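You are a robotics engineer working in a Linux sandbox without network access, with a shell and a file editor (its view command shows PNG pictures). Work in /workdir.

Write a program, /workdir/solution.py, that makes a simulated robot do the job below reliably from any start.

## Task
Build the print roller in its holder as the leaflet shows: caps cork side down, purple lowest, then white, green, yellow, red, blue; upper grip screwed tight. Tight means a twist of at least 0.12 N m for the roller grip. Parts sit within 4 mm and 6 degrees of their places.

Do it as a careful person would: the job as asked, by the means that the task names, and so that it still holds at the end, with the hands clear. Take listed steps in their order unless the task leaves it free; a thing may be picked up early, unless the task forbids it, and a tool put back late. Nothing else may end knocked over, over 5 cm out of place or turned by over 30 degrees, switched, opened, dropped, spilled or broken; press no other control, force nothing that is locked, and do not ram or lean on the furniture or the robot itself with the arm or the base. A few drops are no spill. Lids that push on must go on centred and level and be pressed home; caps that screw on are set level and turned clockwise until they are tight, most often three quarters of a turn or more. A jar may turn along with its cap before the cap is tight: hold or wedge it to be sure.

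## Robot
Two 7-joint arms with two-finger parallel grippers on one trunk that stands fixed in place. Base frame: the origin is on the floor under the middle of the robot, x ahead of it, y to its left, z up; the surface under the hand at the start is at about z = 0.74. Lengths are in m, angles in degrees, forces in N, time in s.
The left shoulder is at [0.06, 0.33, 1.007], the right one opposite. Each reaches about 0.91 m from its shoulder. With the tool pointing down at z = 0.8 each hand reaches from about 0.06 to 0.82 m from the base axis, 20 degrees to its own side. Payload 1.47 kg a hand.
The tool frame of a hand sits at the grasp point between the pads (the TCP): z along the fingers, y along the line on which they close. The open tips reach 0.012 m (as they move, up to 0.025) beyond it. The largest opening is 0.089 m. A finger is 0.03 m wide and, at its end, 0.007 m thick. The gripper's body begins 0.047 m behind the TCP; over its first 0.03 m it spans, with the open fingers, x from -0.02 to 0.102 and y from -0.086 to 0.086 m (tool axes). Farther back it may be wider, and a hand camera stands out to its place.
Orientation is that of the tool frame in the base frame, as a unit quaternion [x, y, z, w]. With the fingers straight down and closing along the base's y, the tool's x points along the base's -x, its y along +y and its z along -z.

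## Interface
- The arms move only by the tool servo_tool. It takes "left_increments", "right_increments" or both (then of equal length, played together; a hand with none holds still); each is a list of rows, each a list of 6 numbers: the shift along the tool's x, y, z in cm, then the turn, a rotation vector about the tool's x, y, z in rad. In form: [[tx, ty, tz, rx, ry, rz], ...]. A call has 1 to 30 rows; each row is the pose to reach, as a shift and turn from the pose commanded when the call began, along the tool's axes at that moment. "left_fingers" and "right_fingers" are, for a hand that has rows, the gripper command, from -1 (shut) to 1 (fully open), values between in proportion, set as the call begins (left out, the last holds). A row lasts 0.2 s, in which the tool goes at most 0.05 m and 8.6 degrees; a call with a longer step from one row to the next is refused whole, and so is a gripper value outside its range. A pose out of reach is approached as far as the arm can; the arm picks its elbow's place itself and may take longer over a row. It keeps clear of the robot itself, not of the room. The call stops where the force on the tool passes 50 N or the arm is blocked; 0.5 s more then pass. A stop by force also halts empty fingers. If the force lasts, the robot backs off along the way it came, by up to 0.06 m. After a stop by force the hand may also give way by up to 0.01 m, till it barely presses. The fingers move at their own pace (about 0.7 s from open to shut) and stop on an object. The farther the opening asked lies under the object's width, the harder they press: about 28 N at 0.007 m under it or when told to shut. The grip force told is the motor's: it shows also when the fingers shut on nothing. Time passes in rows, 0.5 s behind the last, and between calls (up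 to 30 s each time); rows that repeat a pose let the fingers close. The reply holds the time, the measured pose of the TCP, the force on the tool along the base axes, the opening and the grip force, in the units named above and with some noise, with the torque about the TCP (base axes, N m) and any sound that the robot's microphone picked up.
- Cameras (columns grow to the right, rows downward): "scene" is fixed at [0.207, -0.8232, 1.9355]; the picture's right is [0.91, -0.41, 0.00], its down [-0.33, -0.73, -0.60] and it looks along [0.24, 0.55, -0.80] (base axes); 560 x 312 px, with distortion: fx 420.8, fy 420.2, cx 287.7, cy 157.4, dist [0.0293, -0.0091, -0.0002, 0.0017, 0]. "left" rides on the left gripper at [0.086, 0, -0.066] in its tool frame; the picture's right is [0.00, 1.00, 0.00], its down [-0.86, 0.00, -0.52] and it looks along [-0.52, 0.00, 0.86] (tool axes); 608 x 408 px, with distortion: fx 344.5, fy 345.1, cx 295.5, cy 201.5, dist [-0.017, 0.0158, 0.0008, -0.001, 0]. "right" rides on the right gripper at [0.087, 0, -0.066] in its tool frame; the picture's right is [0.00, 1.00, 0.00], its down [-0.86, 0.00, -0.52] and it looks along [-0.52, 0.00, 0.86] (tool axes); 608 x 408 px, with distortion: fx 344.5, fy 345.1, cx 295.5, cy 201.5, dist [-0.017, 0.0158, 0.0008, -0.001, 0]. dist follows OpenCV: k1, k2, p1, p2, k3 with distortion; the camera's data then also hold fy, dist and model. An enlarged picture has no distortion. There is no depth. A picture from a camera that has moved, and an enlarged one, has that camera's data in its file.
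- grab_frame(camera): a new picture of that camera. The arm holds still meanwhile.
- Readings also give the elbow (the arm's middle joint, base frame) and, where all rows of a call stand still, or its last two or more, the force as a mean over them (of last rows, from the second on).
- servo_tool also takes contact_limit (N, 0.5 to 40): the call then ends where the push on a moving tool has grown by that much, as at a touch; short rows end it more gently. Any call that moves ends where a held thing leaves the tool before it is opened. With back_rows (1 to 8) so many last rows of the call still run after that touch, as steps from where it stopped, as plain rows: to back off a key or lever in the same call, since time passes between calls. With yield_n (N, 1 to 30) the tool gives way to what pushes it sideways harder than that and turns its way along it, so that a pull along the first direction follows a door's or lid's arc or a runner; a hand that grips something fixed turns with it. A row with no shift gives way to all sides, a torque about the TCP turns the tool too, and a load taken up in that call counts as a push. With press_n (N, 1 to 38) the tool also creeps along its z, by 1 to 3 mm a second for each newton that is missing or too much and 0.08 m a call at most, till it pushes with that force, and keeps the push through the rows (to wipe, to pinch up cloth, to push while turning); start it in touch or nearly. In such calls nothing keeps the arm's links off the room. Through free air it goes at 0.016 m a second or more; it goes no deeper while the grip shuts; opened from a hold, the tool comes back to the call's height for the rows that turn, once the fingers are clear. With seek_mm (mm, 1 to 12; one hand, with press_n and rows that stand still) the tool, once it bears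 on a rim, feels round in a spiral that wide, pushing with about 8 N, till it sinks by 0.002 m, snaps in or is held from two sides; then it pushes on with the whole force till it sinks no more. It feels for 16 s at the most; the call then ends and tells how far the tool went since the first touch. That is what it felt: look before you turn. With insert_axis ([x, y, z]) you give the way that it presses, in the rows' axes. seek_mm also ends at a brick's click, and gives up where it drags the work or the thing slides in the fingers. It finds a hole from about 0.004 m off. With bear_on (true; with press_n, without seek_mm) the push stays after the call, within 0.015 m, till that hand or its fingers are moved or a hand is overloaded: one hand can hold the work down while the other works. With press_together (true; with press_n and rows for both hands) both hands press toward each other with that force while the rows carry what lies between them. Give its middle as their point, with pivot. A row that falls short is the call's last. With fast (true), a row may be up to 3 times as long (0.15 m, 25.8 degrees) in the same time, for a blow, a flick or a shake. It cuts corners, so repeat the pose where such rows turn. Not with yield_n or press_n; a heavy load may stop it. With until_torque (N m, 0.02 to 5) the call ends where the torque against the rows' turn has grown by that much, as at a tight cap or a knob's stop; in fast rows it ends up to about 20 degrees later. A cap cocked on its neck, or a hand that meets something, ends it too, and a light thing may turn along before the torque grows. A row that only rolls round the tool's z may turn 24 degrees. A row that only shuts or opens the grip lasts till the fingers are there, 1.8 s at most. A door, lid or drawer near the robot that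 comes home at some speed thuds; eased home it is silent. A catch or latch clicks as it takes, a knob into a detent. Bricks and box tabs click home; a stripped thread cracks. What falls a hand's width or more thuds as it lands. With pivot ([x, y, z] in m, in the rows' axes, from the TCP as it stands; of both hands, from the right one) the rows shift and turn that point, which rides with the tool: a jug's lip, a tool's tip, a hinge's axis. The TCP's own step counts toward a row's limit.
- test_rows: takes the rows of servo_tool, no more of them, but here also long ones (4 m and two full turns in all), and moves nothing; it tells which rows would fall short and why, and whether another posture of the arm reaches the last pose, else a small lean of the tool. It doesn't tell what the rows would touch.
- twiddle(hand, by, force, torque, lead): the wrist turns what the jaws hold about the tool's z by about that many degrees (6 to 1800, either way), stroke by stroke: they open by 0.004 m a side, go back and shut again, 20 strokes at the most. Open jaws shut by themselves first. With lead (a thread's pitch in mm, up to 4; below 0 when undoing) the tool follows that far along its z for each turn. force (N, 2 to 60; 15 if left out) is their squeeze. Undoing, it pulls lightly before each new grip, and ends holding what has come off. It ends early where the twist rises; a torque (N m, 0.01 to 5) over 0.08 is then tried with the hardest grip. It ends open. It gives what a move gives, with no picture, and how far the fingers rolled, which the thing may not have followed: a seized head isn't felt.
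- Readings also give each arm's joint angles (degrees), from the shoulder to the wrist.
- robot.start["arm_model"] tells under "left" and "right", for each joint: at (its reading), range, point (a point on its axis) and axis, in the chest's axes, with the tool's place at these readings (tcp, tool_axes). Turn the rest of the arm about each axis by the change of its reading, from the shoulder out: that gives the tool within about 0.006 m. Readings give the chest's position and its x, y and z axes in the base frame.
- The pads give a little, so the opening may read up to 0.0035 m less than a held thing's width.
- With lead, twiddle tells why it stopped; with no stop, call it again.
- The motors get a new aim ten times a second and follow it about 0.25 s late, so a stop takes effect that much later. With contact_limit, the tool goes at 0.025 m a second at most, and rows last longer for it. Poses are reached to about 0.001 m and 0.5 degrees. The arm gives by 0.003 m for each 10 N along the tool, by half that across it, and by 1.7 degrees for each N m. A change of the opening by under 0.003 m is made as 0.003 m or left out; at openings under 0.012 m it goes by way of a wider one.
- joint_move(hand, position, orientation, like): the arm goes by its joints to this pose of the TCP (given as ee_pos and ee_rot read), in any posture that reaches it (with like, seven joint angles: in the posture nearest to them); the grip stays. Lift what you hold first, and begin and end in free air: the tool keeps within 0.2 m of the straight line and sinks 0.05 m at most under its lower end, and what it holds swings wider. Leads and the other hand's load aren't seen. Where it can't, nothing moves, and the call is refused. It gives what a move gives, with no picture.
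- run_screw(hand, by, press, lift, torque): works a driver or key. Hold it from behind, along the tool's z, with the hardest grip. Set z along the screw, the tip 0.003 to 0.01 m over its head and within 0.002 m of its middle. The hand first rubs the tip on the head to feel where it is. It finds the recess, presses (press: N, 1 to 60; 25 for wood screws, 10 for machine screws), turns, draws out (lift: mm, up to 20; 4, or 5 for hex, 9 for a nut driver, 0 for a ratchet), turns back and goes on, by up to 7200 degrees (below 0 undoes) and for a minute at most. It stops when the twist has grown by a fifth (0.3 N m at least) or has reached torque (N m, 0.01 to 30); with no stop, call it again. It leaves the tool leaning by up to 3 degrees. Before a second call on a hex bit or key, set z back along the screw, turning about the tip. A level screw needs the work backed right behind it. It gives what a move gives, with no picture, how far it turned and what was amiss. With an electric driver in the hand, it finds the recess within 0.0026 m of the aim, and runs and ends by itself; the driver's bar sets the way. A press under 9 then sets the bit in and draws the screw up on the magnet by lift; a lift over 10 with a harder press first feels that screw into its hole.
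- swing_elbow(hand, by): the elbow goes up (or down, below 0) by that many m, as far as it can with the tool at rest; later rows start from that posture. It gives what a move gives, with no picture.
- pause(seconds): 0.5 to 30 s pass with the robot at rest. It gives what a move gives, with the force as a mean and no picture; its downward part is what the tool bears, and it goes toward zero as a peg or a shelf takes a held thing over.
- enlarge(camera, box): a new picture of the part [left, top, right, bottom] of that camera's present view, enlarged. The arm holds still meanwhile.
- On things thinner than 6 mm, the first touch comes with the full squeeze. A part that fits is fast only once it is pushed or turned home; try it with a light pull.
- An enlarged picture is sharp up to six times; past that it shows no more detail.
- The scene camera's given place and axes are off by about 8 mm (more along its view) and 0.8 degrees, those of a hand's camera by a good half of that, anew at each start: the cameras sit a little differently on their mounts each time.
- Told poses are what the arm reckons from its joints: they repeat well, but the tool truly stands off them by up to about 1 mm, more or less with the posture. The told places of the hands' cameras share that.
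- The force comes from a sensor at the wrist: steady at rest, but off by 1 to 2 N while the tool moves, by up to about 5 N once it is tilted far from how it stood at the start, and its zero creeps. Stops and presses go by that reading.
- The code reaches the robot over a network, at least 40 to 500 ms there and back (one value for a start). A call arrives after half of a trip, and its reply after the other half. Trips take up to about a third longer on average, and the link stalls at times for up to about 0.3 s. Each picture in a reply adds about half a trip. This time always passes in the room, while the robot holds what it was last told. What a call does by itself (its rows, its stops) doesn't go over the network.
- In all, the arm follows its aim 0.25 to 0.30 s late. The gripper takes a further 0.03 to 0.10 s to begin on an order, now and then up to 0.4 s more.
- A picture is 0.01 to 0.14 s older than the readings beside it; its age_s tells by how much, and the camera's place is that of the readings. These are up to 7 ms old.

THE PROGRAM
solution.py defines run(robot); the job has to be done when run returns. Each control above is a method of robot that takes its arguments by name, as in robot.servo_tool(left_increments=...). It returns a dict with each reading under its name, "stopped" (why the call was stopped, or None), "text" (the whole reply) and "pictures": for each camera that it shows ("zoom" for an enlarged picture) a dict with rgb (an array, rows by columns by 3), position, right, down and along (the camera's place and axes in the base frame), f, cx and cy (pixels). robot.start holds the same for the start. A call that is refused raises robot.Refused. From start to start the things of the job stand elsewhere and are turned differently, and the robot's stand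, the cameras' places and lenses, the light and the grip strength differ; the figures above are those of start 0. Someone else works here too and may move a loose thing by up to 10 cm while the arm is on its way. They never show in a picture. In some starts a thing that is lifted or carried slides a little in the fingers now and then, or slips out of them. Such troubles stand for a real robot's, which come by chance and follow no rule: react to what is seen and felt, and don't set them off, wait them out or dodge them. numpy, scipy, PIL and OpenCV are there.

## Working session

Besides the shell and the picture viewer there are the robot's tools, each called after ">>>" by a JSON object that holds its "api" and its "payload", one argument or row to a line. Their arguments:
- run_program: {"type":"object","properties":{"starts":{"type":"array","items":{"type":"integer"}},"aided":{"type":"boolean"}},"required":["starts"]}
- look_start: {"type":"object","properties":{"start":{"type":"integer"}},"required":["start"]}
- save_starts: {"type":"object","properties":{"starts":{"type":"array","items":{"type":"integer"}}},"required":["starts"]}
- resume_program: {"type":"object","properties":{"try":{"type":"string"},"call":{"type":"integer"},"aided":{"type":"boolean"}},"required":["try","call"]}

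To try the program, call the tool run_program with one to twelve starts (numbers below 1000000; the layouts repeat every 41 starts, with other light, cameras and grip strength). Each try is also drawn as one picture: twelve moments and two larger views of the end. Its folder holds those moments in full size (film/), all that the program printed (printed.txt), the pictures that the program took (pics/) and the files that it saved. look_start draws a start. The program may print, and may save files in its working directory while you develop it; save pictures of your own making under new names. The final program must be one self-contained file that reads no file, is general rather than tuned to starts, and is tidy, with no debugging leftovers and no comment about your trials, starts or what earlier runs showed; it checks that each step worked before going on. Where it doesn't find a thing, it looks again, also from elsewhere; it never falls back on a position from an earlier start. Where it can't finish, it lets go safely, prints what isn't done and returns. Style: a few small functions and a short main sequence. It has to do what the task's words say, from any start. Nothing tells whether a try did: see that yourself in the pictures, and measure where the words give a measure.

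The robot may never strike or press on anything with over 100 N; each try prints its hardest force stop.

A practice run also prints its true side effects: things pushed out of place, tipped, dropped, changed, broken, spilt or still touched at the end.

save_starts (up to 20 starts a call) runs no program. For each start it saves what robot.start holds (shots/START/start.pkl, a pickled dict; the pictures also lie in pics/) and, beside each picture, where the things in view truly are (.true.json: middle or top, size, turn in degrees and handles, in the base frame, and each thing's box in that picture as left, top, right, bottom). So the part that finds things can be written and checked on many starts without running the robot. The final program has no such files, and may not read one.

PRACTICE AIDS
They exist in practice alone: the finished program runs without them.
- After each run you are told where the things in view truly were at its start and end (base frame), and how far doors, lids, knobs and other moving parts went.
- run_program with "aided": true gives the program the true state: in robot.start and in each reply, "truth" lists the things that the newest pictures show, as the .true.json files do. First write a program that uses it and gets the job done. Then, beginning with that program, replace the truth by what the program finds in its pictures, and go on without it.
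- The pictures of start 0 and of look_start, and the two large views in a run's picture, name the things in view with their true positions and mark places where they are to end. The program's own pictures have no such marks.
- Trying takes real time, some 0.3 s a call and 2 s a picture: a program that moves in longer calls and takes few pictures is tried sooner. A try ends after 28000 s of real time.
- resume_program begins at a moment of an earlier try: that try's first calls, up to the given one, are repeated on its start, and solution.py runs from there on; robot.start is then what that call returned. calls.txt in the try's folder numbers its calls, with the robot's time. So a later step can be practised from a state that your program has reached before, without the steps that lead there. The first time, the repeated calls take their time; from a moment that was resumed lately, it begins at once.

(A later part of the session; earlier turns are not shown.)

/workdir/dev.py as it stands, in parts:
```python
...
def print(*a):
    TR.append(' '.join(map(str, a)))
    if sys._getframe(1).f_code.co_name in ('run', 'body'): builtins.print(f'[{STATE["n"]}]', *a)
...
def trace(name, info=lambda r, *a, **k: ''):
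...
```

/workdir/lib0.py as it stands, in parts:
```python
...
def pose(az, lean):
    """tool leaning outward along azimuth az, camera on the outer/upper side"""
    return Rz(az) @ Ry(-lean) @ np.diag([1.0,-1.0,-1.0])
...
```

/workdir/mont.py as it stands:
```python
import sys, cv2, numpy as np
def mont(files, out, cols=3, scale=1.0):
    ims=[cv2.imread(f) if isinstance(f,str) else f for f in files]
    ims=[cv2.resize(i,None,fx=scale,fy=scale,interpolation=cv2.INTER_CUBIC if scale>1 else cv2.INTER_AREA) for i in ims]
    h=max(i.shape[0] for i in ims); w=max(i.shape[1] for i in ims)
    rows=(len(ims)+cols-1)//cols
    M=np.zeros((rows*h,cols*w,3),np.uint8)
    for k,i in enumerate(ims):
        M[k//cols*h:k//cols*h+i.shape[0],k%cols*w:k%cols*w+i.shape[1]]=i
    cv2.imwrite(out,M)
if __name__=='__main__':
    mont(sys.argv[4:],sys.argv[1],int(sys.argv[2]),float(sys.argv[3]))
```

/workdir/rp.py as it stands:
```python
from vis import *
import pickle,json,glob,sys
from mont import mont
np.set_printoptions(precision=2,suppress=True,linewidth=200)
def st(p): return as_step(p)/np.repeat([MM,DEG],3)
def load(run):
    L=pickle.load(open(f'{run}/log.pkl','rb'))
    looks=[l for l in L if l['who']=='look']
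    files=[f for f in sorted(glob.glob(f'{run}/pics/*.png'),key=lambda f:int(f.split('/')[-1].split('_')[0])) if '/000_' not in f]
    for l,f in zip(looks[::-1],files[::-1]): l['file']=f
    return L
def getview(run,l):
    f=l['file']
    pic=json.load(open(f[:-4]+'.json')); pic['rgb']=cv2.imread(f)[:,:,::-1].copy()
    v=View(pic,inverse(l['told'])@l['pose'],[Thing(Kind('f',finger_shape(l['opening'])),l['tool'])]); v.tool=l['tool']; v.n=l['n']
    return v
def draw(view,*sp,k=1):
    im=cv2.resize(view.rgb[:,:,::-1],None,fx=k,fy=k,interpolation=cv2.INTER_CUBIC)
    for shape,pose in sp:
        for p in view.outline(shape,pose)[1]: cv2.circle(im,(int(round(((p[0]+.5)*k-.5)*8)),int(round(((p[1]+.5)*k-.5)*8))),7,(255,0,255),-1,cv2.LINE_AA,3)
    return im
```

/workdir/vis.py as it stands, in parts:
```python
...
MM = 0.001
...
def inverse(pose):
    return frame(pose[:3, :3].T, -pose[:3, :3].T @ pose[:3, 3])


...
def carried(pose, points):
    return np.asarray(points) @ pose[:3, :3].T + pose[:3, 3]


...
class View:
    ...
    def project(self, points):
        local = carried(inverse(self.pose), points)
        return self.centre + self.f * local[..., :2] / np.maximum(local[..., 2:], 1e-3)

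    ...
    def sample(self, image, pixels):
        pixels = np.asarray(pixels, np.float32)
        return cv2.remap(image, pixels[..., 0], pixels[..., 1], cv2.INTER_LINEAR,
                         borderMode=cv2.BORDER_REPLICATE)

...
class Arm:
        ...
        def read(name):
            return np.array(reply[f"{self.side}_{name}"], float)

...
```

>>> {"api": "run_program", "payload": {
  "starts": [48,49,50,51,52,53,54,55,56,67,68,69]
}}

```text
start 48: the program ran to its end; ended at 839 s after 439 calls; force stops 0; side effects: none; picture: runs/042_start48/film.png
truly, at the start (base frame, m): roller axle middle [0.632, 0.083, 0.763], turned 161.0 degrees; roller core middle [0.71, -0.091, 0.804], turned -116.0 degrees; violet print cap middle [0.612, -0.415, 0.746], turned 113.0 degrees; cork ring middle [0.677, -0.03, 0.744], turned 105.0 degrees; white print cap middle [0.448, 0.355, 0.746], turned -155.0 degrees; cork ring middle [0.447, 0.136, 0.744], turned 163.0 degrees; green print cap middle [0.528, -0.297, 0.746], turned -127.0 degrees; cork ring middle [0.529, -0.163, 0.744], turned 92.0 degrees; yellow print cap middle [0.868, 0.259, 0.746], turned -143.0 degrees; cork ring middle [0.711, 0.297, 0.744], turned 14.0 degrees; red print cap middle [0.71, 0.192, 0.746], turned 85.0 degrees; cork ring middle [0.489, 0.076, 0.744], turned 166.0 degrees; blue print cap middle [0.623, -0.212, 0.746], turned -165.0 degrees; end disc middle [0.494, 0.262, 0.744], turned 175.0 degrees; roller grip middle [0.632, -0.296, 0.751], turned 108.0 degrees; axle rest middle [0.613, 0.089, 0.749], turned -109.0 degrees
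truly, at the end (base frame, m): roller axle middle [0.589, -0.045, 0.853], turned -34.0 degrees; roller core middle [0.589, -0.045, 0.882], turned -154.0 degrees; violet print cap middle [0.589, -0.045, 0.832], turned 146.0 degrees; cork ring middle [0.589, -0.045, 0.842], turned 51.0 degrees; white print cap middle [0.589, -0.046, 0.852], turned 146.0 degrees; cork ring middle [0.589, -0.046, 0.901], turned 159.0 degrees; green print cap middle [0.589, -0.045, 0.871], turned -94.0 degrees; cork ring middle [0.589, -0.046, 0.862], turned 98.0 degrees; yellow print cap middle [0.589, -0.045, 0.891], turned -154.0 degrees; cork ring middle [0.59, -0.046, 0.921], turned -30.0 degrees; red print cap middle [0.589, -0.045, 0.911], turned 87.0 degrees; cork ring middle [0.589, -0.046, 0.881], turned 152.0 degrees; blue print cap middle [0.589, -0.045, 0.931], turned -155.0 degrees; end disc middle [0.589, -0.046, 0.941], turned 146.0 degrees; roller grip middle [0.589, -0.045, 0.982], turned 166.0 degrees
[436] The roller is built and its upper grip is tight.

start 49: the program ran to its end; ended at 915 s after 462 calls; force stops 0; side effects: none; picture: runs/042_start49/film.png
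truly, at the start (base frame, m): roller axle middle [0.635, 0.305, 0.763], turned 179.0 degrees; roller core middle [0.673, -0.105, 0.804], turned -66.0 degrees; violet print cap middle [0.697, 0.154, 0.746], turned -1.0 degrees; cork ring middle [0.699, 0.027, 0.744], turned 89.0 degrees; white print cap middle [0.488, 0.328, 0.746], turned 151.0 degrees; cork ring middle [0.48, 0.25, 0.744], turned 25.0 degrees; green print cap middle [0.529, -0.175, 0.746], turned 157.0 degrees; cork ring middle [0.533, -0.032, 0.744], turned -117.0 degrees; yellow print cap middle [0.856, 0.517, 0.746], turned 54.0 degrees; cork ring middle [0.725, 0.218, 0.744], turned -132.0 degrees; red print cap middle [0.63, 0.432, 0.746], turned -91.0 degrees; cork ring middle [0.73, -0.156, 0.744], turned 175.0 degrees; blue print cap middle [0.61, 0.042, 0.746], turned -123.0 degrees; end disc middle [0.691, 0.5, 0.744], turned 67.0 degrees; roller grip middle [0.674, -0.266, 0.751], turned 51.0 degrees; white bottle cap middle [0.559, -0.369, 0.746], turned 77.0 degrees
truly, at the end (base frame, m): roller axle middle [0.589, 0.155, 0.853], turned -34.0 degrees; roller core middle [0.589, 0.155, 0.882], turned -29.0 degrees; violet print cap middle [0.589, 0.155, 0.832], turned 91.0 degrees; cork ring middle [0.589, 0.156, 0.881], turned 97.0 degrees; white print cap middle [0.589, 0.156, 0.852], turned 150.0 degrees; cork ring middle [0.589, 0.156, 0.842], turned 26.0 degrees; green print cap middle [0.589, 0.155, 0.871], turned 155.0 degrees; cork ring middle [0.589, 0.156, 0.901], turned -99.0 degrees; yellow print cap middle [0.589, 0.155, 0.891], turned 31.0 degrees; cork ring middle [0.588, 0.156, 0.862], turned -129.0 degrees; red print cap middle [0.588, 0.155, 0.911], turned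 -149.0 degrees; cork ring middle [0.589, 0.155, 0.921], turned -167.0 degrees; blue print cap middle [0.588, 0.155, 0.931], turned -88.0 degrees; end disc middle [0.588, 0.155, 0.941], turned 30.0 degrees; roller grip middle [0.589, 0.155, 0.982], turned -114.0 degrees
[458] The roller is built and its upper grip is tight.

start 50: the program ran to its end; ended at 1013 s after 447 calls; force stops 0; side effects: none; picture: runs/042_start50/film.png
truly, at the start (base frame, m): roller axle middle [0.597, 0.149, 0.763], turned -169.0 degrees; roller core middle [0.448, -0.096, 0.804], turned 4.0 degrees; violet print cap middle [0.576, -0.326, 0.746], turned 122.0 degrees; cork ring middle [0.518, 0.061, 0.744], turned 130.0 degrees; white print cap middle [0.405, 0.024, 0.746], turned -41.0 degrees; cork ring middle [0.556, 0.28, 0.744], turned -55.0 degrees; green print cap middle [0.615, -0.419, 0.746], turned -138.0 degrees; cork ring middle [0.728, -0.298, 0.744], turned -108.0 degrees; yellow print cap middle [0.423, 0.234, 0.746], turned 172.0 degrees; cork ring middle [0.696, 0.334, 0.744], turned 70.0 degrees; red print cap middle [0.699, -0.088, 0.746], turned -23.0 degrees; cork ring middle [0.747, -0.436, 0.744], turned -122.0 degrees; blue print cap middle [0.691, 0.039, 0.746], turned 67.0 degrees; end disc middle [0.786, 0.245, 0.744], turned -77.0 degrees; roller grip middle [0.69, -0.206, 0.751], turned 37.0 degrees; axle rest middle [0.578, 0.145, 0.749], turned -79.0 degrees
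truly, at the end (base frame, m): roller axle middle [0.589, -0.045, 0.853], turned -34.0 degrees; roller core middle [0.589, -0.045, 0.882], turned -32.0 degrees; violet print cap middle [0.589, -0.045, 0.832], turned 148.0 degrees; cork ring middle [0.588, -0.045, 0.842], turned 121.0 degrees; white print cap middle [0.589, -0.045, 0.852], turned -32.0 degrees; cork ring middle [0.589, -0.045, 0.881], turned -95.0 degrees; green print cap middle [0.589, -0.045, 0.871], turned -92.0 degrees; yellow print cap middle [0.588, -0.045, 0.891], turned 148.0 degrees; cork ring middle [0.589, -0.045, 0.901], turned 26.0 degrees; red print cap middle [0.588, -0.044, 0.911], turned -32.0 degrees; blue print cap middle [0.588, -0.045, 0.931], turned 87.0 degrees; end disc middle [0.588, -0.045, 0.941], turned -32.0 degrees; roller grip middle [0.589, -0.045, 0.982], turned -134.0 degrees
[444] The roller is built and its upper grip is tight.

start 51: the program ran to its end; ended at 1119 s after 496 calls; force stops 0; side effects: none; picture: runs/042_start51/film.png
truly, at the start (base frame, m): roller axle middle [0.624, 0.205, 0.763], turned -180.0 degrees; roller core middle [0.442, 0.119, 0.804], turned 113.0 degrees; violet print cap middle [0.634, -0.156, 0.746], turned -17.0 degrees; cork ring middle [0.607, -0.26, 0.744], turned 126.0 degrees; white print cap middle [0.532, 0.405, 0.746], turned 25.0 degrees; cork ring middle [0.684, 0.095, 0.744], turned -164.0 degrees; green print cap middle [0.526, -0.068, 0.746], turned 146.0 degrees; cork ring middle [0.631, -0.058, 0.744], turned 87.0 degrees; yellow print cap middle [0.364, 0.234, 0.746], turned -87.0 degrees; cork ring middle [0.858, 0.338, 0.744], turned -104.0 degrees; red print cap middle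 [0.63, 0.401, 0.746], turned 44.0 degrees; cork ring middle [0.726, -0.171, 0.744], turned 49.0 degrees; blue print cap middle [0.672, 0.03, 0.746], turned -44.0 degrees; end disc middle [0.585, 0.305, 0.744], turned 23.0 degrees; roller grip middle [0.748, 0.015, 0.751], turned 1.0 degrees; white bottle cap middle [0.559, -0.469, 0.746], turned 77.0 degrees
truly, at the end (base frame, m): roller axle middle [0.589, 0.055, 0.853], turned 26.0 degrees; roller core middle [0.589, 0.055, 0.882], turned 146.0 degrees; violet print cap middle [0.589, 0.055, 0.832], turned -34.0 degrees; white print cap middle [0.589, 0.055, 0.852], turned -33.0 degrees; cork ring middle [0.589, 0.055, 0.842], turned -88.0 degrees; green print cap middle [0.589, 0.055, 0.871], turned 144.0 degrees; cork ring middle [0.589, 0.054, 0.862], turned 90.0 degrees; yellow print cap middle [0.589, 0.055, 0.891], turned -94.0 degrees; red print cap middle [0.589, 0.055, 0.911], turned 27.0 degrees; cork ring middle [0.589, 0.055, 0.881], turned 75.0 degrees; blue print cap middle [0.589, 0.055, 0.931], turned -154.0 degrees; end disc middle [0.589, 0.055, 0.941], turned -34.0 degrees; roller grip middle [0.589, 0.055, 0.982], turned -112.0 degrees
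[120] Setback: the purple cap is not in the fingers.
[492] The roller is built and its upper grip is tight.

start 52: the program ran to its end; ended at 1009 s after 448 calls; force stops 0; side effects: none; picture: runs/042_start52/film.png
truly, at the start (base frame, m): roller axle middle [0.516, 0.205, 0.763], turned -144.0 degrees; roller core middle [0.713, -0.046, 0.804], turned 112.0 degrees; violet print cap middle [0.67, -0.18, 0.746], turned 40.0 degrees; cork ring middle [0.519, -0.218, 0.744], turned -163.0 degrees; white print cap middle [0.786, 0.467, 0.746], turned 2.0 degrees; cork ring middle [0.724, 0.153, 0.744], turned 14.0 degrees; green print cap middle [0.462, 0.02, 0.746], turned -139.0 degrees; cork ring middle [0.543, -0.341, 0.744], turned 145.0 degrees; yellow print cap middle [0.386, 0.327, 0.746], turned 59.0 degrees; cork ring middle [0.677, 0.02, 0.744], turned 106.0 degrees; red print cap middle [0.833, 0.36, 0.746], turned 89.0 degrees; cork ring middle [0.521, -0.109, 0.744], turned -168.0 degrees; blue print cap middle [0.657, -0.385, 0.746], turned 84.0 degrees; end disc middle [0.499, 0.422, 0.744], turned 7.0 degrees; roller grip middle [0.747, 0.068, 0.751], turned -7.0 degrees; axle rest middle [0.5, 0.193, 0.749], turned -54.0 degrees
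truly, at the end (base frame, m): roller axle middle [0.589, 0.055, 0.853], turned -34.0 degrees; roller core middle [0.589, 0.056, 0.882], turned 147.0 degrees; violet print cap middle [0.589, 0.055, 0.832], turned 90.0 degrees; cork ring middle [0.589, 0.056, 0.901], turned -153.0 degrees; white print cap middle [0.589, 0.056, 0.852], turned -33.0 degrees; cork ring middle [0.589, 0.055, 0.862], turned 7.0 degrees; green print cap middle [0.589, 0.056, 0.871], turned -153.0 degrees; yellow print cap middle [0.589, 0.055, 0.891], turned 147.0 degrees; cork ring middle [0.589, 0.055, 0.842], turned 72.0 degrees; red print cap middle [0.589, 0.056, 0.911], turned 87.0 degrees; cork ring middle [0.589, 0.055, 0.881], turned -160.0 degrees; blue print cap middle [0.589, 0.056, 0.931], turned 87.0 degrees; end disc middle [0.589, 0.056, 0.941], turned -33.0 degrees; roller grip middle [0.589, 0.055, 0.982], turned 126.0 degrees
[445] The roller is built and its upper grip is tight.

start 53: the program ran to its end; ended at 1202 s after 571 calls; force stops 0; side effects: none; picture: runs/042_start53/film.png
truly, at the start (base frame, m): roller axle middle [0.62, 0.226, 0.763], turned -177.0 degrees; roller core middle [0.725, -0.004, 0.804], turned 74.0 degrees; violet print cap middle [0.567, -0.091, 0.746], turned -12.0 degrees; cork ring middle [0.526, -0.21, 0.744], turned -36.0 degrees; white print cap middle [0.504, 0.295, 0.746], turned 78.0 degrees; cork ring middle [0.411, 0.053, 0.744], turned 63.0 degrees; green print cap middle [0.655, -0.087, 0.746], turned 78.0 degrees; cork ring middle [0.629, -0.337, 0.744], turned -26.0 degrees; yellow print cap middle [0.429, 0.255, 0.746], turned 1.0 degrees; cork ring middle [0.738, 0.387, 0.744], turned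 -114.0 degrees; red print cap middle [0.483, 0.019, 0.746], turned -24.0 degrees; cork ring middle [0.741, -0.357, 0.744], turned 114.0 degrees; blue print cap middle [0.679, 0.076, 0.746], turned -67.0 degrees; end disc middle [0.726, 0.142, 0.744], turned 81.0 degrees; roller grip middle [0.543, -0.368, 0.751], turned -101.0 degrees; axle rest middle [0.601, 0.225, 0.749], turned -87.0 degrees
truly, at the end (base frame, m): roller axle middle [0.589, 0.055, 0.853], turned -30.0 degrees; roller core middle [0.59, 0.056, 0.882], turned 89.0 degrees; violet print cap middle [0.59, 0.056, 0.832], turned -31.0 degrees; white print cap middle [0.59, 0.055, 0.852], turned 30.0 degrees; green print cap middle [0.59, 0.056, 0.872], turned 91.0 degrees; cork ring middle [0.629, -0.337, 0.744], turned -26.0 degrees; yellow print cap middle [0.571, 0.199, 0.754], turned 28.0 degrees; cork ring middle [0.59, 0.056, 0.882], turned -134.0 degrees; red print cap middle [0.483, 0.019, 0.746], turned -24.0 degrees; cork ring middle [0.741, -0.357, 0.744], turned 114.0 degrees; blue print cap middle [0.679, 0.076, 0.746], turned -67.0 degrees; end disc middle [0.726, 0.142, 0.744], turned 81.0 degrees; roller grip middle [0.543, -0.368, 0.751], turned -101.0 degrees
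[239] Setback: the left arm was stopped on its way: stopped in row 17 (left hand): the held thing left the tool; the commanded pose is now the measured one.
[267] Setback: the hands have no way to the yellow cap.
[296] Setback: the hands have no way to the yellow cap.
[325] Setback: the hands have no way to the yellow cap.
[354] Setback: the hands have no way to the yellow cap.
[383] Setback: the hands have no way to the yellow cap.
[412] Setback: the hands have no way to the yellow cap.
[441] Setback: the hands have no way to the yellow cap.
[470] Setback: the hands have no way to the yellow cap.
[499] Setback: the hands have no way to the yellow cap.
[528] Setback: the hands have no way to the yellow cap.
[557] Setback: the hands have no way to the yellow cap.
[566] Not done: putting the yellow cap on, putting the cork ring on, putting the red cap on, putting the cork ring on, putting the blue cap on, putting the end disc on, putting the upper grip on, tightening the upper grip.

start 54: the program ran to its end; ended at 889 s after 428 calls; force stops 0; side effects: none; picture: runs/042_start54/film.png
truly, at the start (base frame, m): roller axle middle [0.62, 0.099, 0.763], turned 175.0 degrees; roller core middle [0.72, -0.099, 0.804], turned -175.0 degrees; violet print cap middle [0.595, -0.329, 0.746], turned 153.0 degrees; cork ring middle [0.494, -0.032, 0.744], turned 14.0 degrees; white print cap middle [0.652, 0.282, 0.746], turned 134.0 degrees; cork ring middle [0.492, 0.196, 0.744], turned 92.0 degrees; green print cap middle [0.506, -0.139, 0.746], turned 107.0 degrees; cork ring middle [0.536, -0.258, 0.744], turned 71.0 degrees; yellow print cap middle [0.376, 0.168, 0.746], turned -134.0 degrees; cork ring middle [0.626, 0.032, 0.744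], turned 34.0 degrees; red print cap middle [0.699, -0.013, 0.746], turned 71.0 degrees; cork ring middle [0.59, -0.167, 0.744], turned -47.0 degrees; blue print cap middle [0.68, -0.162, 0.746], turned 117.0 degrees; end disc middle [0.711, 0.205, 0.744], turned 11.0 degrees; roller grip middle [0.501, -0.398, 0.751], turned 172.0 degrees; axle rest middle [0.601, 0.101, 0.749], turned -95.0 degrees
truly, at the end (base frame, m): roller axle middle [0.589, -0.045, 0.853], turned -34.0 degrees; roller core middle [0.589, -0.045, 0.882], turned -140.0 degrees; violet print cap middle [0.589, -0.045, 0.832], turned -140.0 degrees; cork ring middle [0.588, -0.045, 0.862], turned 17.0 degrees; white print cap middle [0.588, -0.044, 0.852], turned 99.0 degrees; cork ring middle [0.588, -0.045, 0.921], turned 73.0 degrees; green print cap middle [0.588, -0.045, 0.871], turned 159.0 degrees; yellow print cap middle [0.588, -0.045, 0.891], turned -141.0 degrees; cork ring middle [0.588, -0.045, 0.842], turned 125.0 degrees; red print cap middle [0.588, -0.045, 0.911], turned 99.0 degrees; cork ring middle [0.588, -0.045, 0.881], turned -21.0 degrees; blue print cap middle [0.588, -0.045, 0.931], turned 160.0 degrees; end disc middle [0.588, -0.045, 0.941], turned -20.0 degrees; roller grip middle [0.589, -0.045, 0.982], turned 164.0 degrees
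[423] The roller is built and its upper grip is tight.

start 55: the program ran to its end; ended at 858 s after 456 calls; force stops 0; side effects: none; picture: runs/042_start55/film.png
truly, at the start (base frame, m): roller axle middle [0.622, 0.042, 0.763], turned -175.0 degrees; roller core middle [0.556, -0.388, 0.804], turned -69.0 degrees; violet print cap middle [0.722, -0.141, 0.746], turned -148.0 degrees; cork ring middle [0.729, -0.224, 0.744], turned -80.0 degrees; white print cap middle [0.457, 0.076, 0.746], turned -55.0 degrees; cork ring middle [0.72, 0.292, 0.744], turned 53.0 degrees; green print cap middle [0.654, -0.25, 0.746], turned -105.0 degrees; cork ring middle [0.625, -0.355, 0.744], turned 89.0 degrees; yellow print cap middle [0.621, 0.137, 0.746], turned -161.0 degrees; cork ring middle [0.472, -0.076, 0.744], turned -168.0 degrees; red print cap middle [0.771, 0.228, 0.746], turned 75.0 degrees; cork ring middle [0.537, -0.521, 0.744], turned -74.0 degrees; blue print cap middle [0.688, -0.059, 0.746], turned 36.0 degrees; end disc middle [0.556, 0.297, 0.744], turned -170.0 degrees; roller grip middle [0.69, -0.509, 0.751], turned -175.0 degrees; axle rest middle [0.602, 0.041, 0.749], turned -85.0 degrees
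truly, at the end (base frame, m): roller axle middle [0.589, -0.095, 0.853], turned -34.0 degrees; violet print cap middle [0.589, -0.095, 0.832], turned -154.0 degrees; cork ring middle [0.59, -0.095, 0.862], turned -83.0 degrees; white print cap middle [0.59, -0.095, 0.852], turned -95.0 degrees; cork ring middle [0.59, -0.095, 0.901], turned 3.0 degrees; green print cap middle [0.59, -0.095, 0.871], turned -95.0 degrees; yellow print cap middle [0.59, -0.095, 0.891], turned 144.0 degrees; cork ring middle [0.59, -0.094, 0.842], turned -178.0 degrees; red print cap middle [0.59, -0.095, 0.911], turned 25.0 degrees; blue print cap middle [0.59, -0.095, 0.931], turned 25.0 degrees; end disc middle [0.59, -0.095, 0.941], turned 146.0 degrees; roller grip middle [0.589, -0.095, 0.982], turned -134.0 degrees
[454] The roller is built and its upper grip is tight.

start 56: the program ran to its end; ended at 880 s after 462 calls; force stops 0; side effects: none; picture: runs/042_start56/film.png
truly, at the start (base frame, m): roller axle middle [0.616, 0.217, 0.763], turned -180.0 degrees; roller core middle [0.626, -0.192, 0.804], turned 117.0 degrees; violet print cap middle [0.728, -0.232, 0.746], turned -152.0 degrees; cork ring middle [0.651, -0.072, 0.744], turned 5.0 degrees; white print cap middle [0.52, 0.323, 0.746], turned -148.0 degrees; cork ring middle [0.433, -0.011, 0.744], turned -147.0 degrees; green print cap middle [0.737, -0.303, 0.746], turned -167.0 degrees; cork ring middle [0.497, -0.112, 0.744], turned -45.0 degrees; yellow print cap middle [0.796, 0.482, 0.746], turned 113.0 degrees; cork ring middle [0.674, 0.148, 0.744], turned 73.0 degrees; red print cap middle [0.817, 0.352, 0.746], turned 161.0 degrees; cork ring middle [0.498, 0.143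, 0.744], turned -140.0 degrees; blue print cap middle [0.512, -0.039, 0.746], turned 129.0 degrees; end disc middle [0.643, 0.315, 0.744], turned -3.0 degrees; roller grip middle [0.733, -0.123, 0.751], turned -22.0 degrees; axle rest middle [0.597, 0.217, 0.749], turned -90.0 degrees
truly, at the end (base frame, m): roller axle middle [0.589, 0.055, 0.853], turned -34.0 degrees; roller core middle [0.589, 0.055, 0.882], turned 144.0 degrees; violet print cap middle [0.589, 0.056, 0.832], turned -156.0 degrees; cork ring middle [0.589, 0.055, 0.881], turned 13.0 degrees; white print cap middle [0.589, 0.055, 0.852], turned -156.0 degrees; cork ring middle [0.589, 0.056, 0.901], turned -131.0 degrees; green print cap middle [0.589, 0.055, 0.871], turned -156.0 degrees; cork ring middle [0.589, 0.055, 0.921], turned -50.0 degrees; yellow print cap middle [0.589, 0.055, 0.891], turned 84.0 degrees; cork ring middle [0.589, 0.055, 0.842], turned 49.0 degrees; red print cap middle [0.589, 0.055, 0.911], turned 145.0 degrees; cork ring middle [0.589, 0.056, 0.862], turned -158.0 degrees; blue print cap middle [0.589, 0.055, 0.931], turned 145.0 degrees; end disc middle [0.589, 0.056, 0.941], turned -36.0 degrees; roller grip middle [0.589, 0.055, 0.982], turned -114.0 degrees
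[457] The roller is built and its upper grip is tight.

start 67: the program ran to its end; ended at 983 s after 507 calls; force stops 0; side effects: none; picture: runs/042_start67/film.png
truly, at the start (base frame, m): roller axle middle [0.627, 0.235, 0.763], turned -162.0 degrees; roller core middle [0.642, -0.386, 0.804], turned 28.0 degrees; violet print cap middle [0.706, -0.215, 0.746], turned -175.0 degrees; cork ring middle [0.551, -0.066, 0.744], turned 163.0 degrees; white print cap middle [0.389, 0.269, 0.746], turned 72.0 degrees; cork ring middle [0.749, 0.404, 0.744], turned -45.0 degrees; green print cap middle [0.55, -0.14, 0.746], turned 158.0 degrees; cork ring middle [0.622, -0.152, 0.744], turned -157.0 degrees; yellow print cap middle [0.68, 0.047, 0.746], turned 45.0 degrees; cork ring middle [0.749, 0.02, 0.744], turned 133.0 degrees; red print cap middle [0.832, 0.431, 0.746], turned 87.0 degrees; cork ring middle [0.492, 0.101, 0.744], turned 118.0 degrees; blue print cap middle [0.595, -0.309, 0.746], turned 38.0 degrees; end disc middle [0.738, 0.147, 0.744], turned 127.0 degrees; roller grip middle [0.658, -0.046, 0.751], turned 20.0 degrees; axle rest middle [0.608, 0.229, 0.749], turned -72.0 degrees
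truly, at the end (base frame, m): roller axle middle [0.589, 0.055, 0.853], turned -34.0 degrees; roller core middle [0.589, 0.055, 0.882], turned 92.0 degrees; violet print cap middle [0.589, 0.055, 0.832], turned -151.0 degrees; cork ring middle [0.589, 0.055, 0.881], turned -175.0 degrees; white print cap middle [0.589, 0.055, 0.852], turned 151.0 degrees; green print cap middle [0.589, 0.055, 0.871], turned 152.0 degrees; cork ring middle [0.589, 0.055, 0.901], turned -130.0 degrees; yellow print cap middle [0.589, 0.055, 0.891], turned 90.0 degrees; red print cap middle [0.589, 0.055, 0.911], turned 32.0 degrees; blue print cap middle [0.589, 0.055, 0.931], turned 91.0 degrees; end disc middle [0.589, 0.055, 0.941], turned 88.0 degrees; roller grip middle [0.589, 0.055, 0.982], turned -54.0 degrees
[184] Setback: the cork ring is not in the fingers.
[504] The roller is built and its upper grip is tight.

start 68: the program ran to its end; ended at 843 s after 439 calls; force stops 0; side effects: none; picture: runs/042_start68/film.png
truly, at the start (base frame, m): roller axle middle [0.513, 0.154, 0.763], turned 163.0 degrees; roller core middle [0.698, -0.067, 0.804], turned -113.0 degrees; violet print cap middle [0.607, -0.408, 0.746], turned 95.0 degrees; cork ring middle [0.708, 0.103, 0.744], turned -142.0 degrees; white print cap middle [0.672, 0.223, 0.746], turned -112.0 degrees; cork ring middle [0.565, 0.335, 0.744], turned 123.0 degrees; green print cap middle [0.526, -0.157, 0.746], turned 0.0 degrees; cork ring middle [0.61, -0.34, 0.744], turned 26.0 degrees; yellow print cap middle [0.836, 0.352, 0.746], turned 115.0 degrees; cork ring middle [0.703, 0.338, 0.744], turned 12.0 degrees; red print cap middle [0.503, 0.027, 0.746], turned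 -14.0 degrees; cork ring middle [0.554, -0.289, 0.744], turned -157.0 degrees; blue print cap middle [0.636, -0.218, 0.746], turned -55.0 degrees; end disc middle [0.387, 0.277, 0.744], turned -130.0 degrees; roller grip middle [0.501, -0.083, 0.751], turned 168.0 degrees; axle rest middle [0.494, 0.159, 0.749], turned -107.0 degrees
truly, at the end (base frame, m): roller axle middle [0.589, 0.005, 0.853], turned -34.0 degrees; roller core middle [0.589, 0.005, 0.882], turned -95.0 degrees; violet print cap middle [0.589, 0.005, 0.832], turned 145.0 degrees; cork ring middle [0.589, 0.005, 0.842], turned -155.0 degrees; white print cap middle [0.589, 0.005, 0.852], turned -155.0 degrees; cork ring middle [0.588, 0.004, 0.881], turned 81.0 degrees; green print cap middle [0.589, 0.005, 0.871], turned 25.0 degrees; yellow print cap middle [0.589, 0.005, 0.891], turned 85.0 degrees; cork ring middle [0.589, 0.005, 0.921], turned -14.0 degrees; red print cap middle [0.589, 0.005, 0.911], turned -36.0 degrees; blue print cap middle [0.589, 0.005, 0.931], turned -35.0 degrees; end disc middle [0.589, 0.005, 0.941], turned -95.0 degrees; roller grip middle [0.589, 0.005, 0.982], turned -133.0 degrees
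[437] The roller is built and its upper grip is tight.

start 69: the program ran to its end; ended at 891 s after 433 calls; force stops 0; side effects: none; picture: runs/042_start69/film.png
truly, at the start (base frame, m): roller axle middle [0.694, 0.287, 0.763], turned 164.0 degrees; roller core middle [0.668, -0.181, 0.804], turned 14.0 degrees; violet print cap middle [0.642, -0.032, 0.746], turned -59.0 degrees; cork ring middle [0.694, -0.124, 0.744], turned 0.0 degrees; white print cap middle [0.469, 0.399, 0.746], turned 151.0 degrees; cork ring middle [0.774, 0.497, 0.744], turned -60.0 degrees; green print cap middle [0.742, -0.188, 0.746], turned -65.0 degrees; cork ring middle [0.554, -0.227, 0.744], turned -154.0 degrees; yellow print cap middle [0.405, 0.218, 0.746], turned -175.0 degrees; cork ring middle [0.83, 0.383, 0.744], turned 46.0 degrees; red print cap middle [0.799, 0.105, 0.746], turned 69.0 degrees; cork ring middle [0.772, -0.096, 0.744], turned -109.0 degrees; blue print cap middle [0.749, -0.335, 0.746], turned -116.0 degrees; end disc middle [0.72, 0.068, 0.744], turned 9.0 degrees; roller grip middle [0.657, -0.283, 0.751], turned -120.0 degrees; white bottle cap middle [0.609, -0.419, 0.746], turned 77.0 degrees
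truly, at the end (base frame, m): roller axle middle [0.639, 0.105, 0.853], turned -34.0 degrees; roller core middle [0.639, 0.105, 0.882], turned 87.0 degrees; violet print cap middle [0.639, 0.105, 0.832], turned -33.0 degrees; cork ring middle [0.639, 0.105, 0.842], turned 24.0 degrees; white print cap middle [0.639, 0.105, 0.852], turned 86.0 degrees; green print cap middle [0.639, 0.105, 0.871], turned -33.0 degrees; cork ring middle [0.638, 0.105, 0.901], turned -126.0 degrees; yellow print cap middle [0.639, 0.105, 0.891], turned 147.0 degrees; red print cap middle [0.638, 0.105, 0.911], turned 86.0 degrees; blue print cap middle [0.639, 0.105, 0.931], turned -93.0 degrees; end disc middle [0.639, 0.105, 0.941], turned -33.0 degrees; roller grip middle [0.639, 0.105, 0.982], turned -114.0 degrees
[430] The roller is built and its upper grip is tight.
```

```bash
cd /workdir && grep -v "^   fit" runs/042_start53/trace.txt | cut -c1-230 | sed -n '/== yellow/,+22p' | head -30; n=$(grep -m1 "Bench.examine.*yellow" runs/042_start53/trace.txt | sed -E 's/.*-([0-9]+)\].*/\1/'); cp runs/042_start53/fit_$n.jpg v/a.jpg; sed -n 228,242p runs/042_start53/calls.txt | cut -c1-200
```

```text
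== yellow cap at call 229
plan_pick [229-229] t=436 cpu=0.8 ('yellow cap', ('left', 'az -30 lean 40', array([-14.4,   2.1,  -3.7, 172.1, -54. , -36.4,   7.5])))
pick [229-236] t=447 cpu=0.2 (array([429.2, 255.4, 746.2]), 'opening 41.2')
  ! 239 servo_tool stopped in row 17 (left hand): the held thing left the tool; the commanded pose is now the ['heard: thud']
line_up [236-239] RAISED Trouble('the left arm was stopped on its way: stopped in row 17 (left hand): the held thing left the tool; the commanded pose is now the measured one')
Setback: the left arm was stopped on its way: stopped in row 17 (left hand): the held thing left the tool; the commanded pose is now the measured one.
rise_of [243-245] t=466 cpu=0.2 ('yellow cap', None)
Bench.examine [264-267] t=516 cpu=2.7 ('yellow cap', np.True_, array([571.8, 198.2, 752.7]), 24)
Bench.survey [245-267] t=516 cpu=28.6 axle r(0.600,0.226|0.749) upper (0.544,-0.369|0.751) red ca(0.483,0.018|0.746) blue c(0.680,0.075|0.746) cork r(0.741,-0.358|0.744) cork r(0.630,-0.338|0.744) end di(0.726,0.142|0.744) yellow(
== yellow cap at call 267
plan_pick [267-267] t=516 cpu=0.0 ('yellow cap', None)
plan_pick [267-267] t=516 cpu=0.0 ('yellow cap', None)
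plan_pick [267-267] t=516 cpu=0.0 ('yellow cap', None)
plan_pick [267-267] t=516 cpu=0.0 ('yellow cap', None)
Setback: the hands have no way to the yellow cap.
rise_of [271-273] t=528 cpu=0.2 ('yellow cap', None)
Bench.examine [293-296] t=578 cpu=2.5 ('yellow cap', np.True_, array([571.7, 198.4, 753.2]), 24)
Bench.survey [273-296] t=578 cpu=28.8 axle r(0.601,0.226|0.749) upper (0.545,-0.370|0.751) red ca(0.483,0.019|0.746) blue c(0.681,0.075|0.746) cork r(0.742,-0.358|0.744) cork r(0.629,-0.338|0.744) end di(0.726,0.142|0.744) yellow(
== yellow cap at call 296
plan_pick [296-296] t=578 cpu=0.0 ('yellow cap', None)
plan_pick [296-296] t=578 cpu=0.0 ('yellow cap', None)
plan_pick [296-296] t=578 cpu=0.0 ('yellow cap', None)
plan_pick [296-296] t=578 cpu=0.0 ('yellow cap', None)
== yellow cap at call 325
plan_pick [325-325] t=646 cpu=0.0 ('yellow cap', None)
plan_pick [325-325] t=646 cpu=0.0 ('yellow cap', None)
plan_pick [325-325] t=646 cpu=0.0 ('yellow cap', None)
plan_pick [325-325] t=646 cpu=0.0 ('yellow cap', None)
Setback: the hands have no way to the yellow cap.
rise_of [329-331] t=658 cpu=0.2 ('yellow cap', None)
228 436.2 s joint_move
229 436.3 s enlarge
230 438.9 s joint_move
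231 440.1 s servo_tool
232 440.2 s enlarge
233 441.5 s servo_tool
234 443.7 s servo_tool
235 445.0 s servo_tool
236 446.9 s servo_tool
237 448.3 s joint_move
238 455.0 s servo_tool
239 458.8 s servo_tool
240 460.4 s pause
241 461.9 s servo_tool
242 463.5 s pause
```

View /workdir/v/a.jpg

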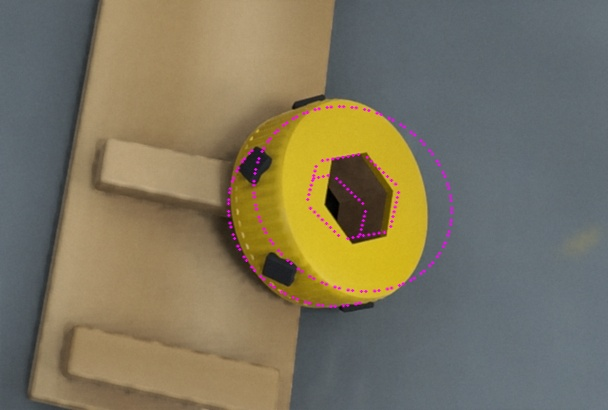

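```bash
cd /workdir && cat > t28.py <<'EOF'
from rp import *
L=load('runs/042_start53')
for l in L:
    if l['who']=='call' and 233<=l['n']<=240:
        r=l['reply']; print(l['n'],l['name'],r['time_s'],r['left_ee_pos'],r['left_opening'],r['left_gripper_force'],r['left_ft_force'],r['left_joint angles'])
import re
# when are things lost, relative to the lift?
for run in sorted(glob.glob('runs/0[234]*_start*')):
    try: T=open(run+'/trace.txt').read()
    except: continue
    if int(run[5:8]) in (31,32,33,34,35,36,37,38,40,41): continue
    for m in re.finditer(r'  ! (\d+) (\w+) (.*left the tool.*)',T): print(run,m[1],m[2],m[3][:40])
    for m in re.finditer(r'(\w+) \[(\d+)-(\d+)\] RAISED.*not in the fingers',T): print(run,m[1],m[2],m[3])
EOF
python3 t28.py; ls runs/042_start53/pics | sed -n 1,400p | tr '\n' ' ' | cut -c1-300
```

```text
233 servo_tool 441.5 [0.4257, 0.2578, 0.7993] 0.0568 0.1 [-0.2, 0.5, 0.0] [-8.5, 11.6, -3.0, 169.3, -41.6, -41.1, -0.1]
234 servo_tool 443.7 [0.4256, 0.2576, 0.77] 0.0568 0.0 [0.1, 0.6, 0.1] [-6.1, 21.3, -3.0, 168.0, -34.4, -48.1, -6.6]
235 servo_tool 445.0 [0.4255, 0.2576, 0.77] 0.0412 22.6 [0.0, 0.4, 0.0] [-6.1, 21.3, -3.0, 168.0, -34.4, -48.1, -6.6]
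236 servo_tool 446.9 [0.4254, 0.2578, 0.8203] 0.0412 23.8 [0.1, 0.5, -0.1] [-10.7, 5.0, -2.9, 169.5, -49.0, -36.4, 6.8]
237 joint_move 448.3 [0.4255, 0.258, 0.86] 0.0412 22.8 [-0.1, 0.5, -0.1] [-13.2, -5.1, -4.7, 165.7, -72.3, -29.9, 29.2]
238 servo_tool 455.0 [0.549, 0.1945, 0.9314] 0.0412 23.1 [-0.1, 0.5, -0.1] [5.8, -4.5, 3.6, 143.7, -53.9, 1.9, 47.9]
239 servo_tool 458.8 [0.5639, 0.1122, 0.9918] 0.0316 0.0 [0.0, 0.7, -0.2] [12.7, -4.3, 11.6, 131.8, -43.6, 19.6, 57.9]
240 pause 460.4 [0.5643, 0.1122, 0.9915] 0.0316 0.1 [0.1, 0.7, 0.0] [12.6, -4.2, 11.6, 131.8, -43.6, 19.6, 57.9]
runs/025_start7 187 servo_tool stopped in row 5 (right hand): the held 
runs/025_start7 pick 179 187
runs/025_start8 pick 258 266
runs/026_start13 pick 116 123
runs/026_start7 pick 215 222
runs/026_start9 229 servo_tool stopped in row 6 (right hand): the held 
runs/026_start9 pick 221 229
runs/028_start16 pick 53 63
runs/028_start17 pick 56 66
runs/028_start17 pick 123 133
runs/028_start17 pick 424 434
runs/028_start18 pick 51 61
runs/028_start18 pick 116 126
runs/028_start18 pick 454 465
runs/028_start19 pick 45 55
runs/029_start16 296 joint_move stopped (right hand): the held thing lef
runs/029_start19 pick 320 328
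runs/029_start20 pick 241 248
runs/029_start21 pick 261 269
runs/029_start22 pick 116 124
runs/039_start0 pick 171 178
runs/042_start51 pick 112 120
runs/042_start53 239 servo_tool stopped in row 17 (left hand): the held 
runs/042_start67 pick 176 184
000_left.json 000_left.png 000_right.json 000_right.png 000_scene.json 000_scene.png 010_left.json 010_left.png 013_zoom.json 013_zoom.png 015_zoom.json 015_zoom.png 020_zoom.json 020_zoom.png 025_zoom.json 025_zoom.png 030_zoom.json 030_zoom.png 034_right.json 034_right.png 036_zoom.json 036_zoom.p
```

```bash
cd /workdir && cat > t29.py <<'EOF'
from rp import *
run='runs/042_start53'; L=load(run)
S=[l for l in L if l['who']=='state'][-1]
rest=[np.array(p) for n,p in S['loose'] if n=='axle rest'][0]; print(st(rest))
ims=[]
for l in L:
    if l['who']=='look' and 245<l['n']<=267 and l['side']=='left':
        v=getview(run,l)
        for z in (5,):
            g=np.mgrid[-40:40:.2,-100:100:.2].transpose(1,2,0)[...,::-1]*MM
            pts=carried(rest,np.dstack([g,np.full(g.shape[:2],z*MM)]))
            im=v.sample(v.rgb,v.project(pts))[:,:,::-1].copy()
            for x in range(-100,100,10): cv2.line(im,((x+100)*5,0),((x+100)*5,14 if x%50 else 30),(0,0,255),1)
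            for y in range(-40,40,10): cv2.line(im,(0,(y+40)*5),(14,(y+40)*5),(0,0,255),1)
            print(l['n'],carried(inverse(rest),v.pose[:3,3])*1000); ims.append(im)
ims=ims[:6]
cv2.imwrite('v/a.png',np.vstack([np.hstack(ims[k:k+2]) for k in range(0,len(ims)-1,2)]))
EOF
python3 t29.py; python3 -c "
import json,glob
f=sorted(glob.glob('/workdir/shots/12/pics/*left.true.json'))[0]
for t in json.load(open(f)):
    if 'rest' in str(t): print(t)
" 2>&1 | cut -c1-400
```

```text
[600.19 225.43 739.98  -0.     0.     3.27]
247 [  -9.71 -192.54  453.06]
249 [123.53  49.96 453.17]
251 [-94.87  63.04 453.47]
253 [-141.45  -34.77  453.58]
255 [-126.61   40.71  453.98]
```

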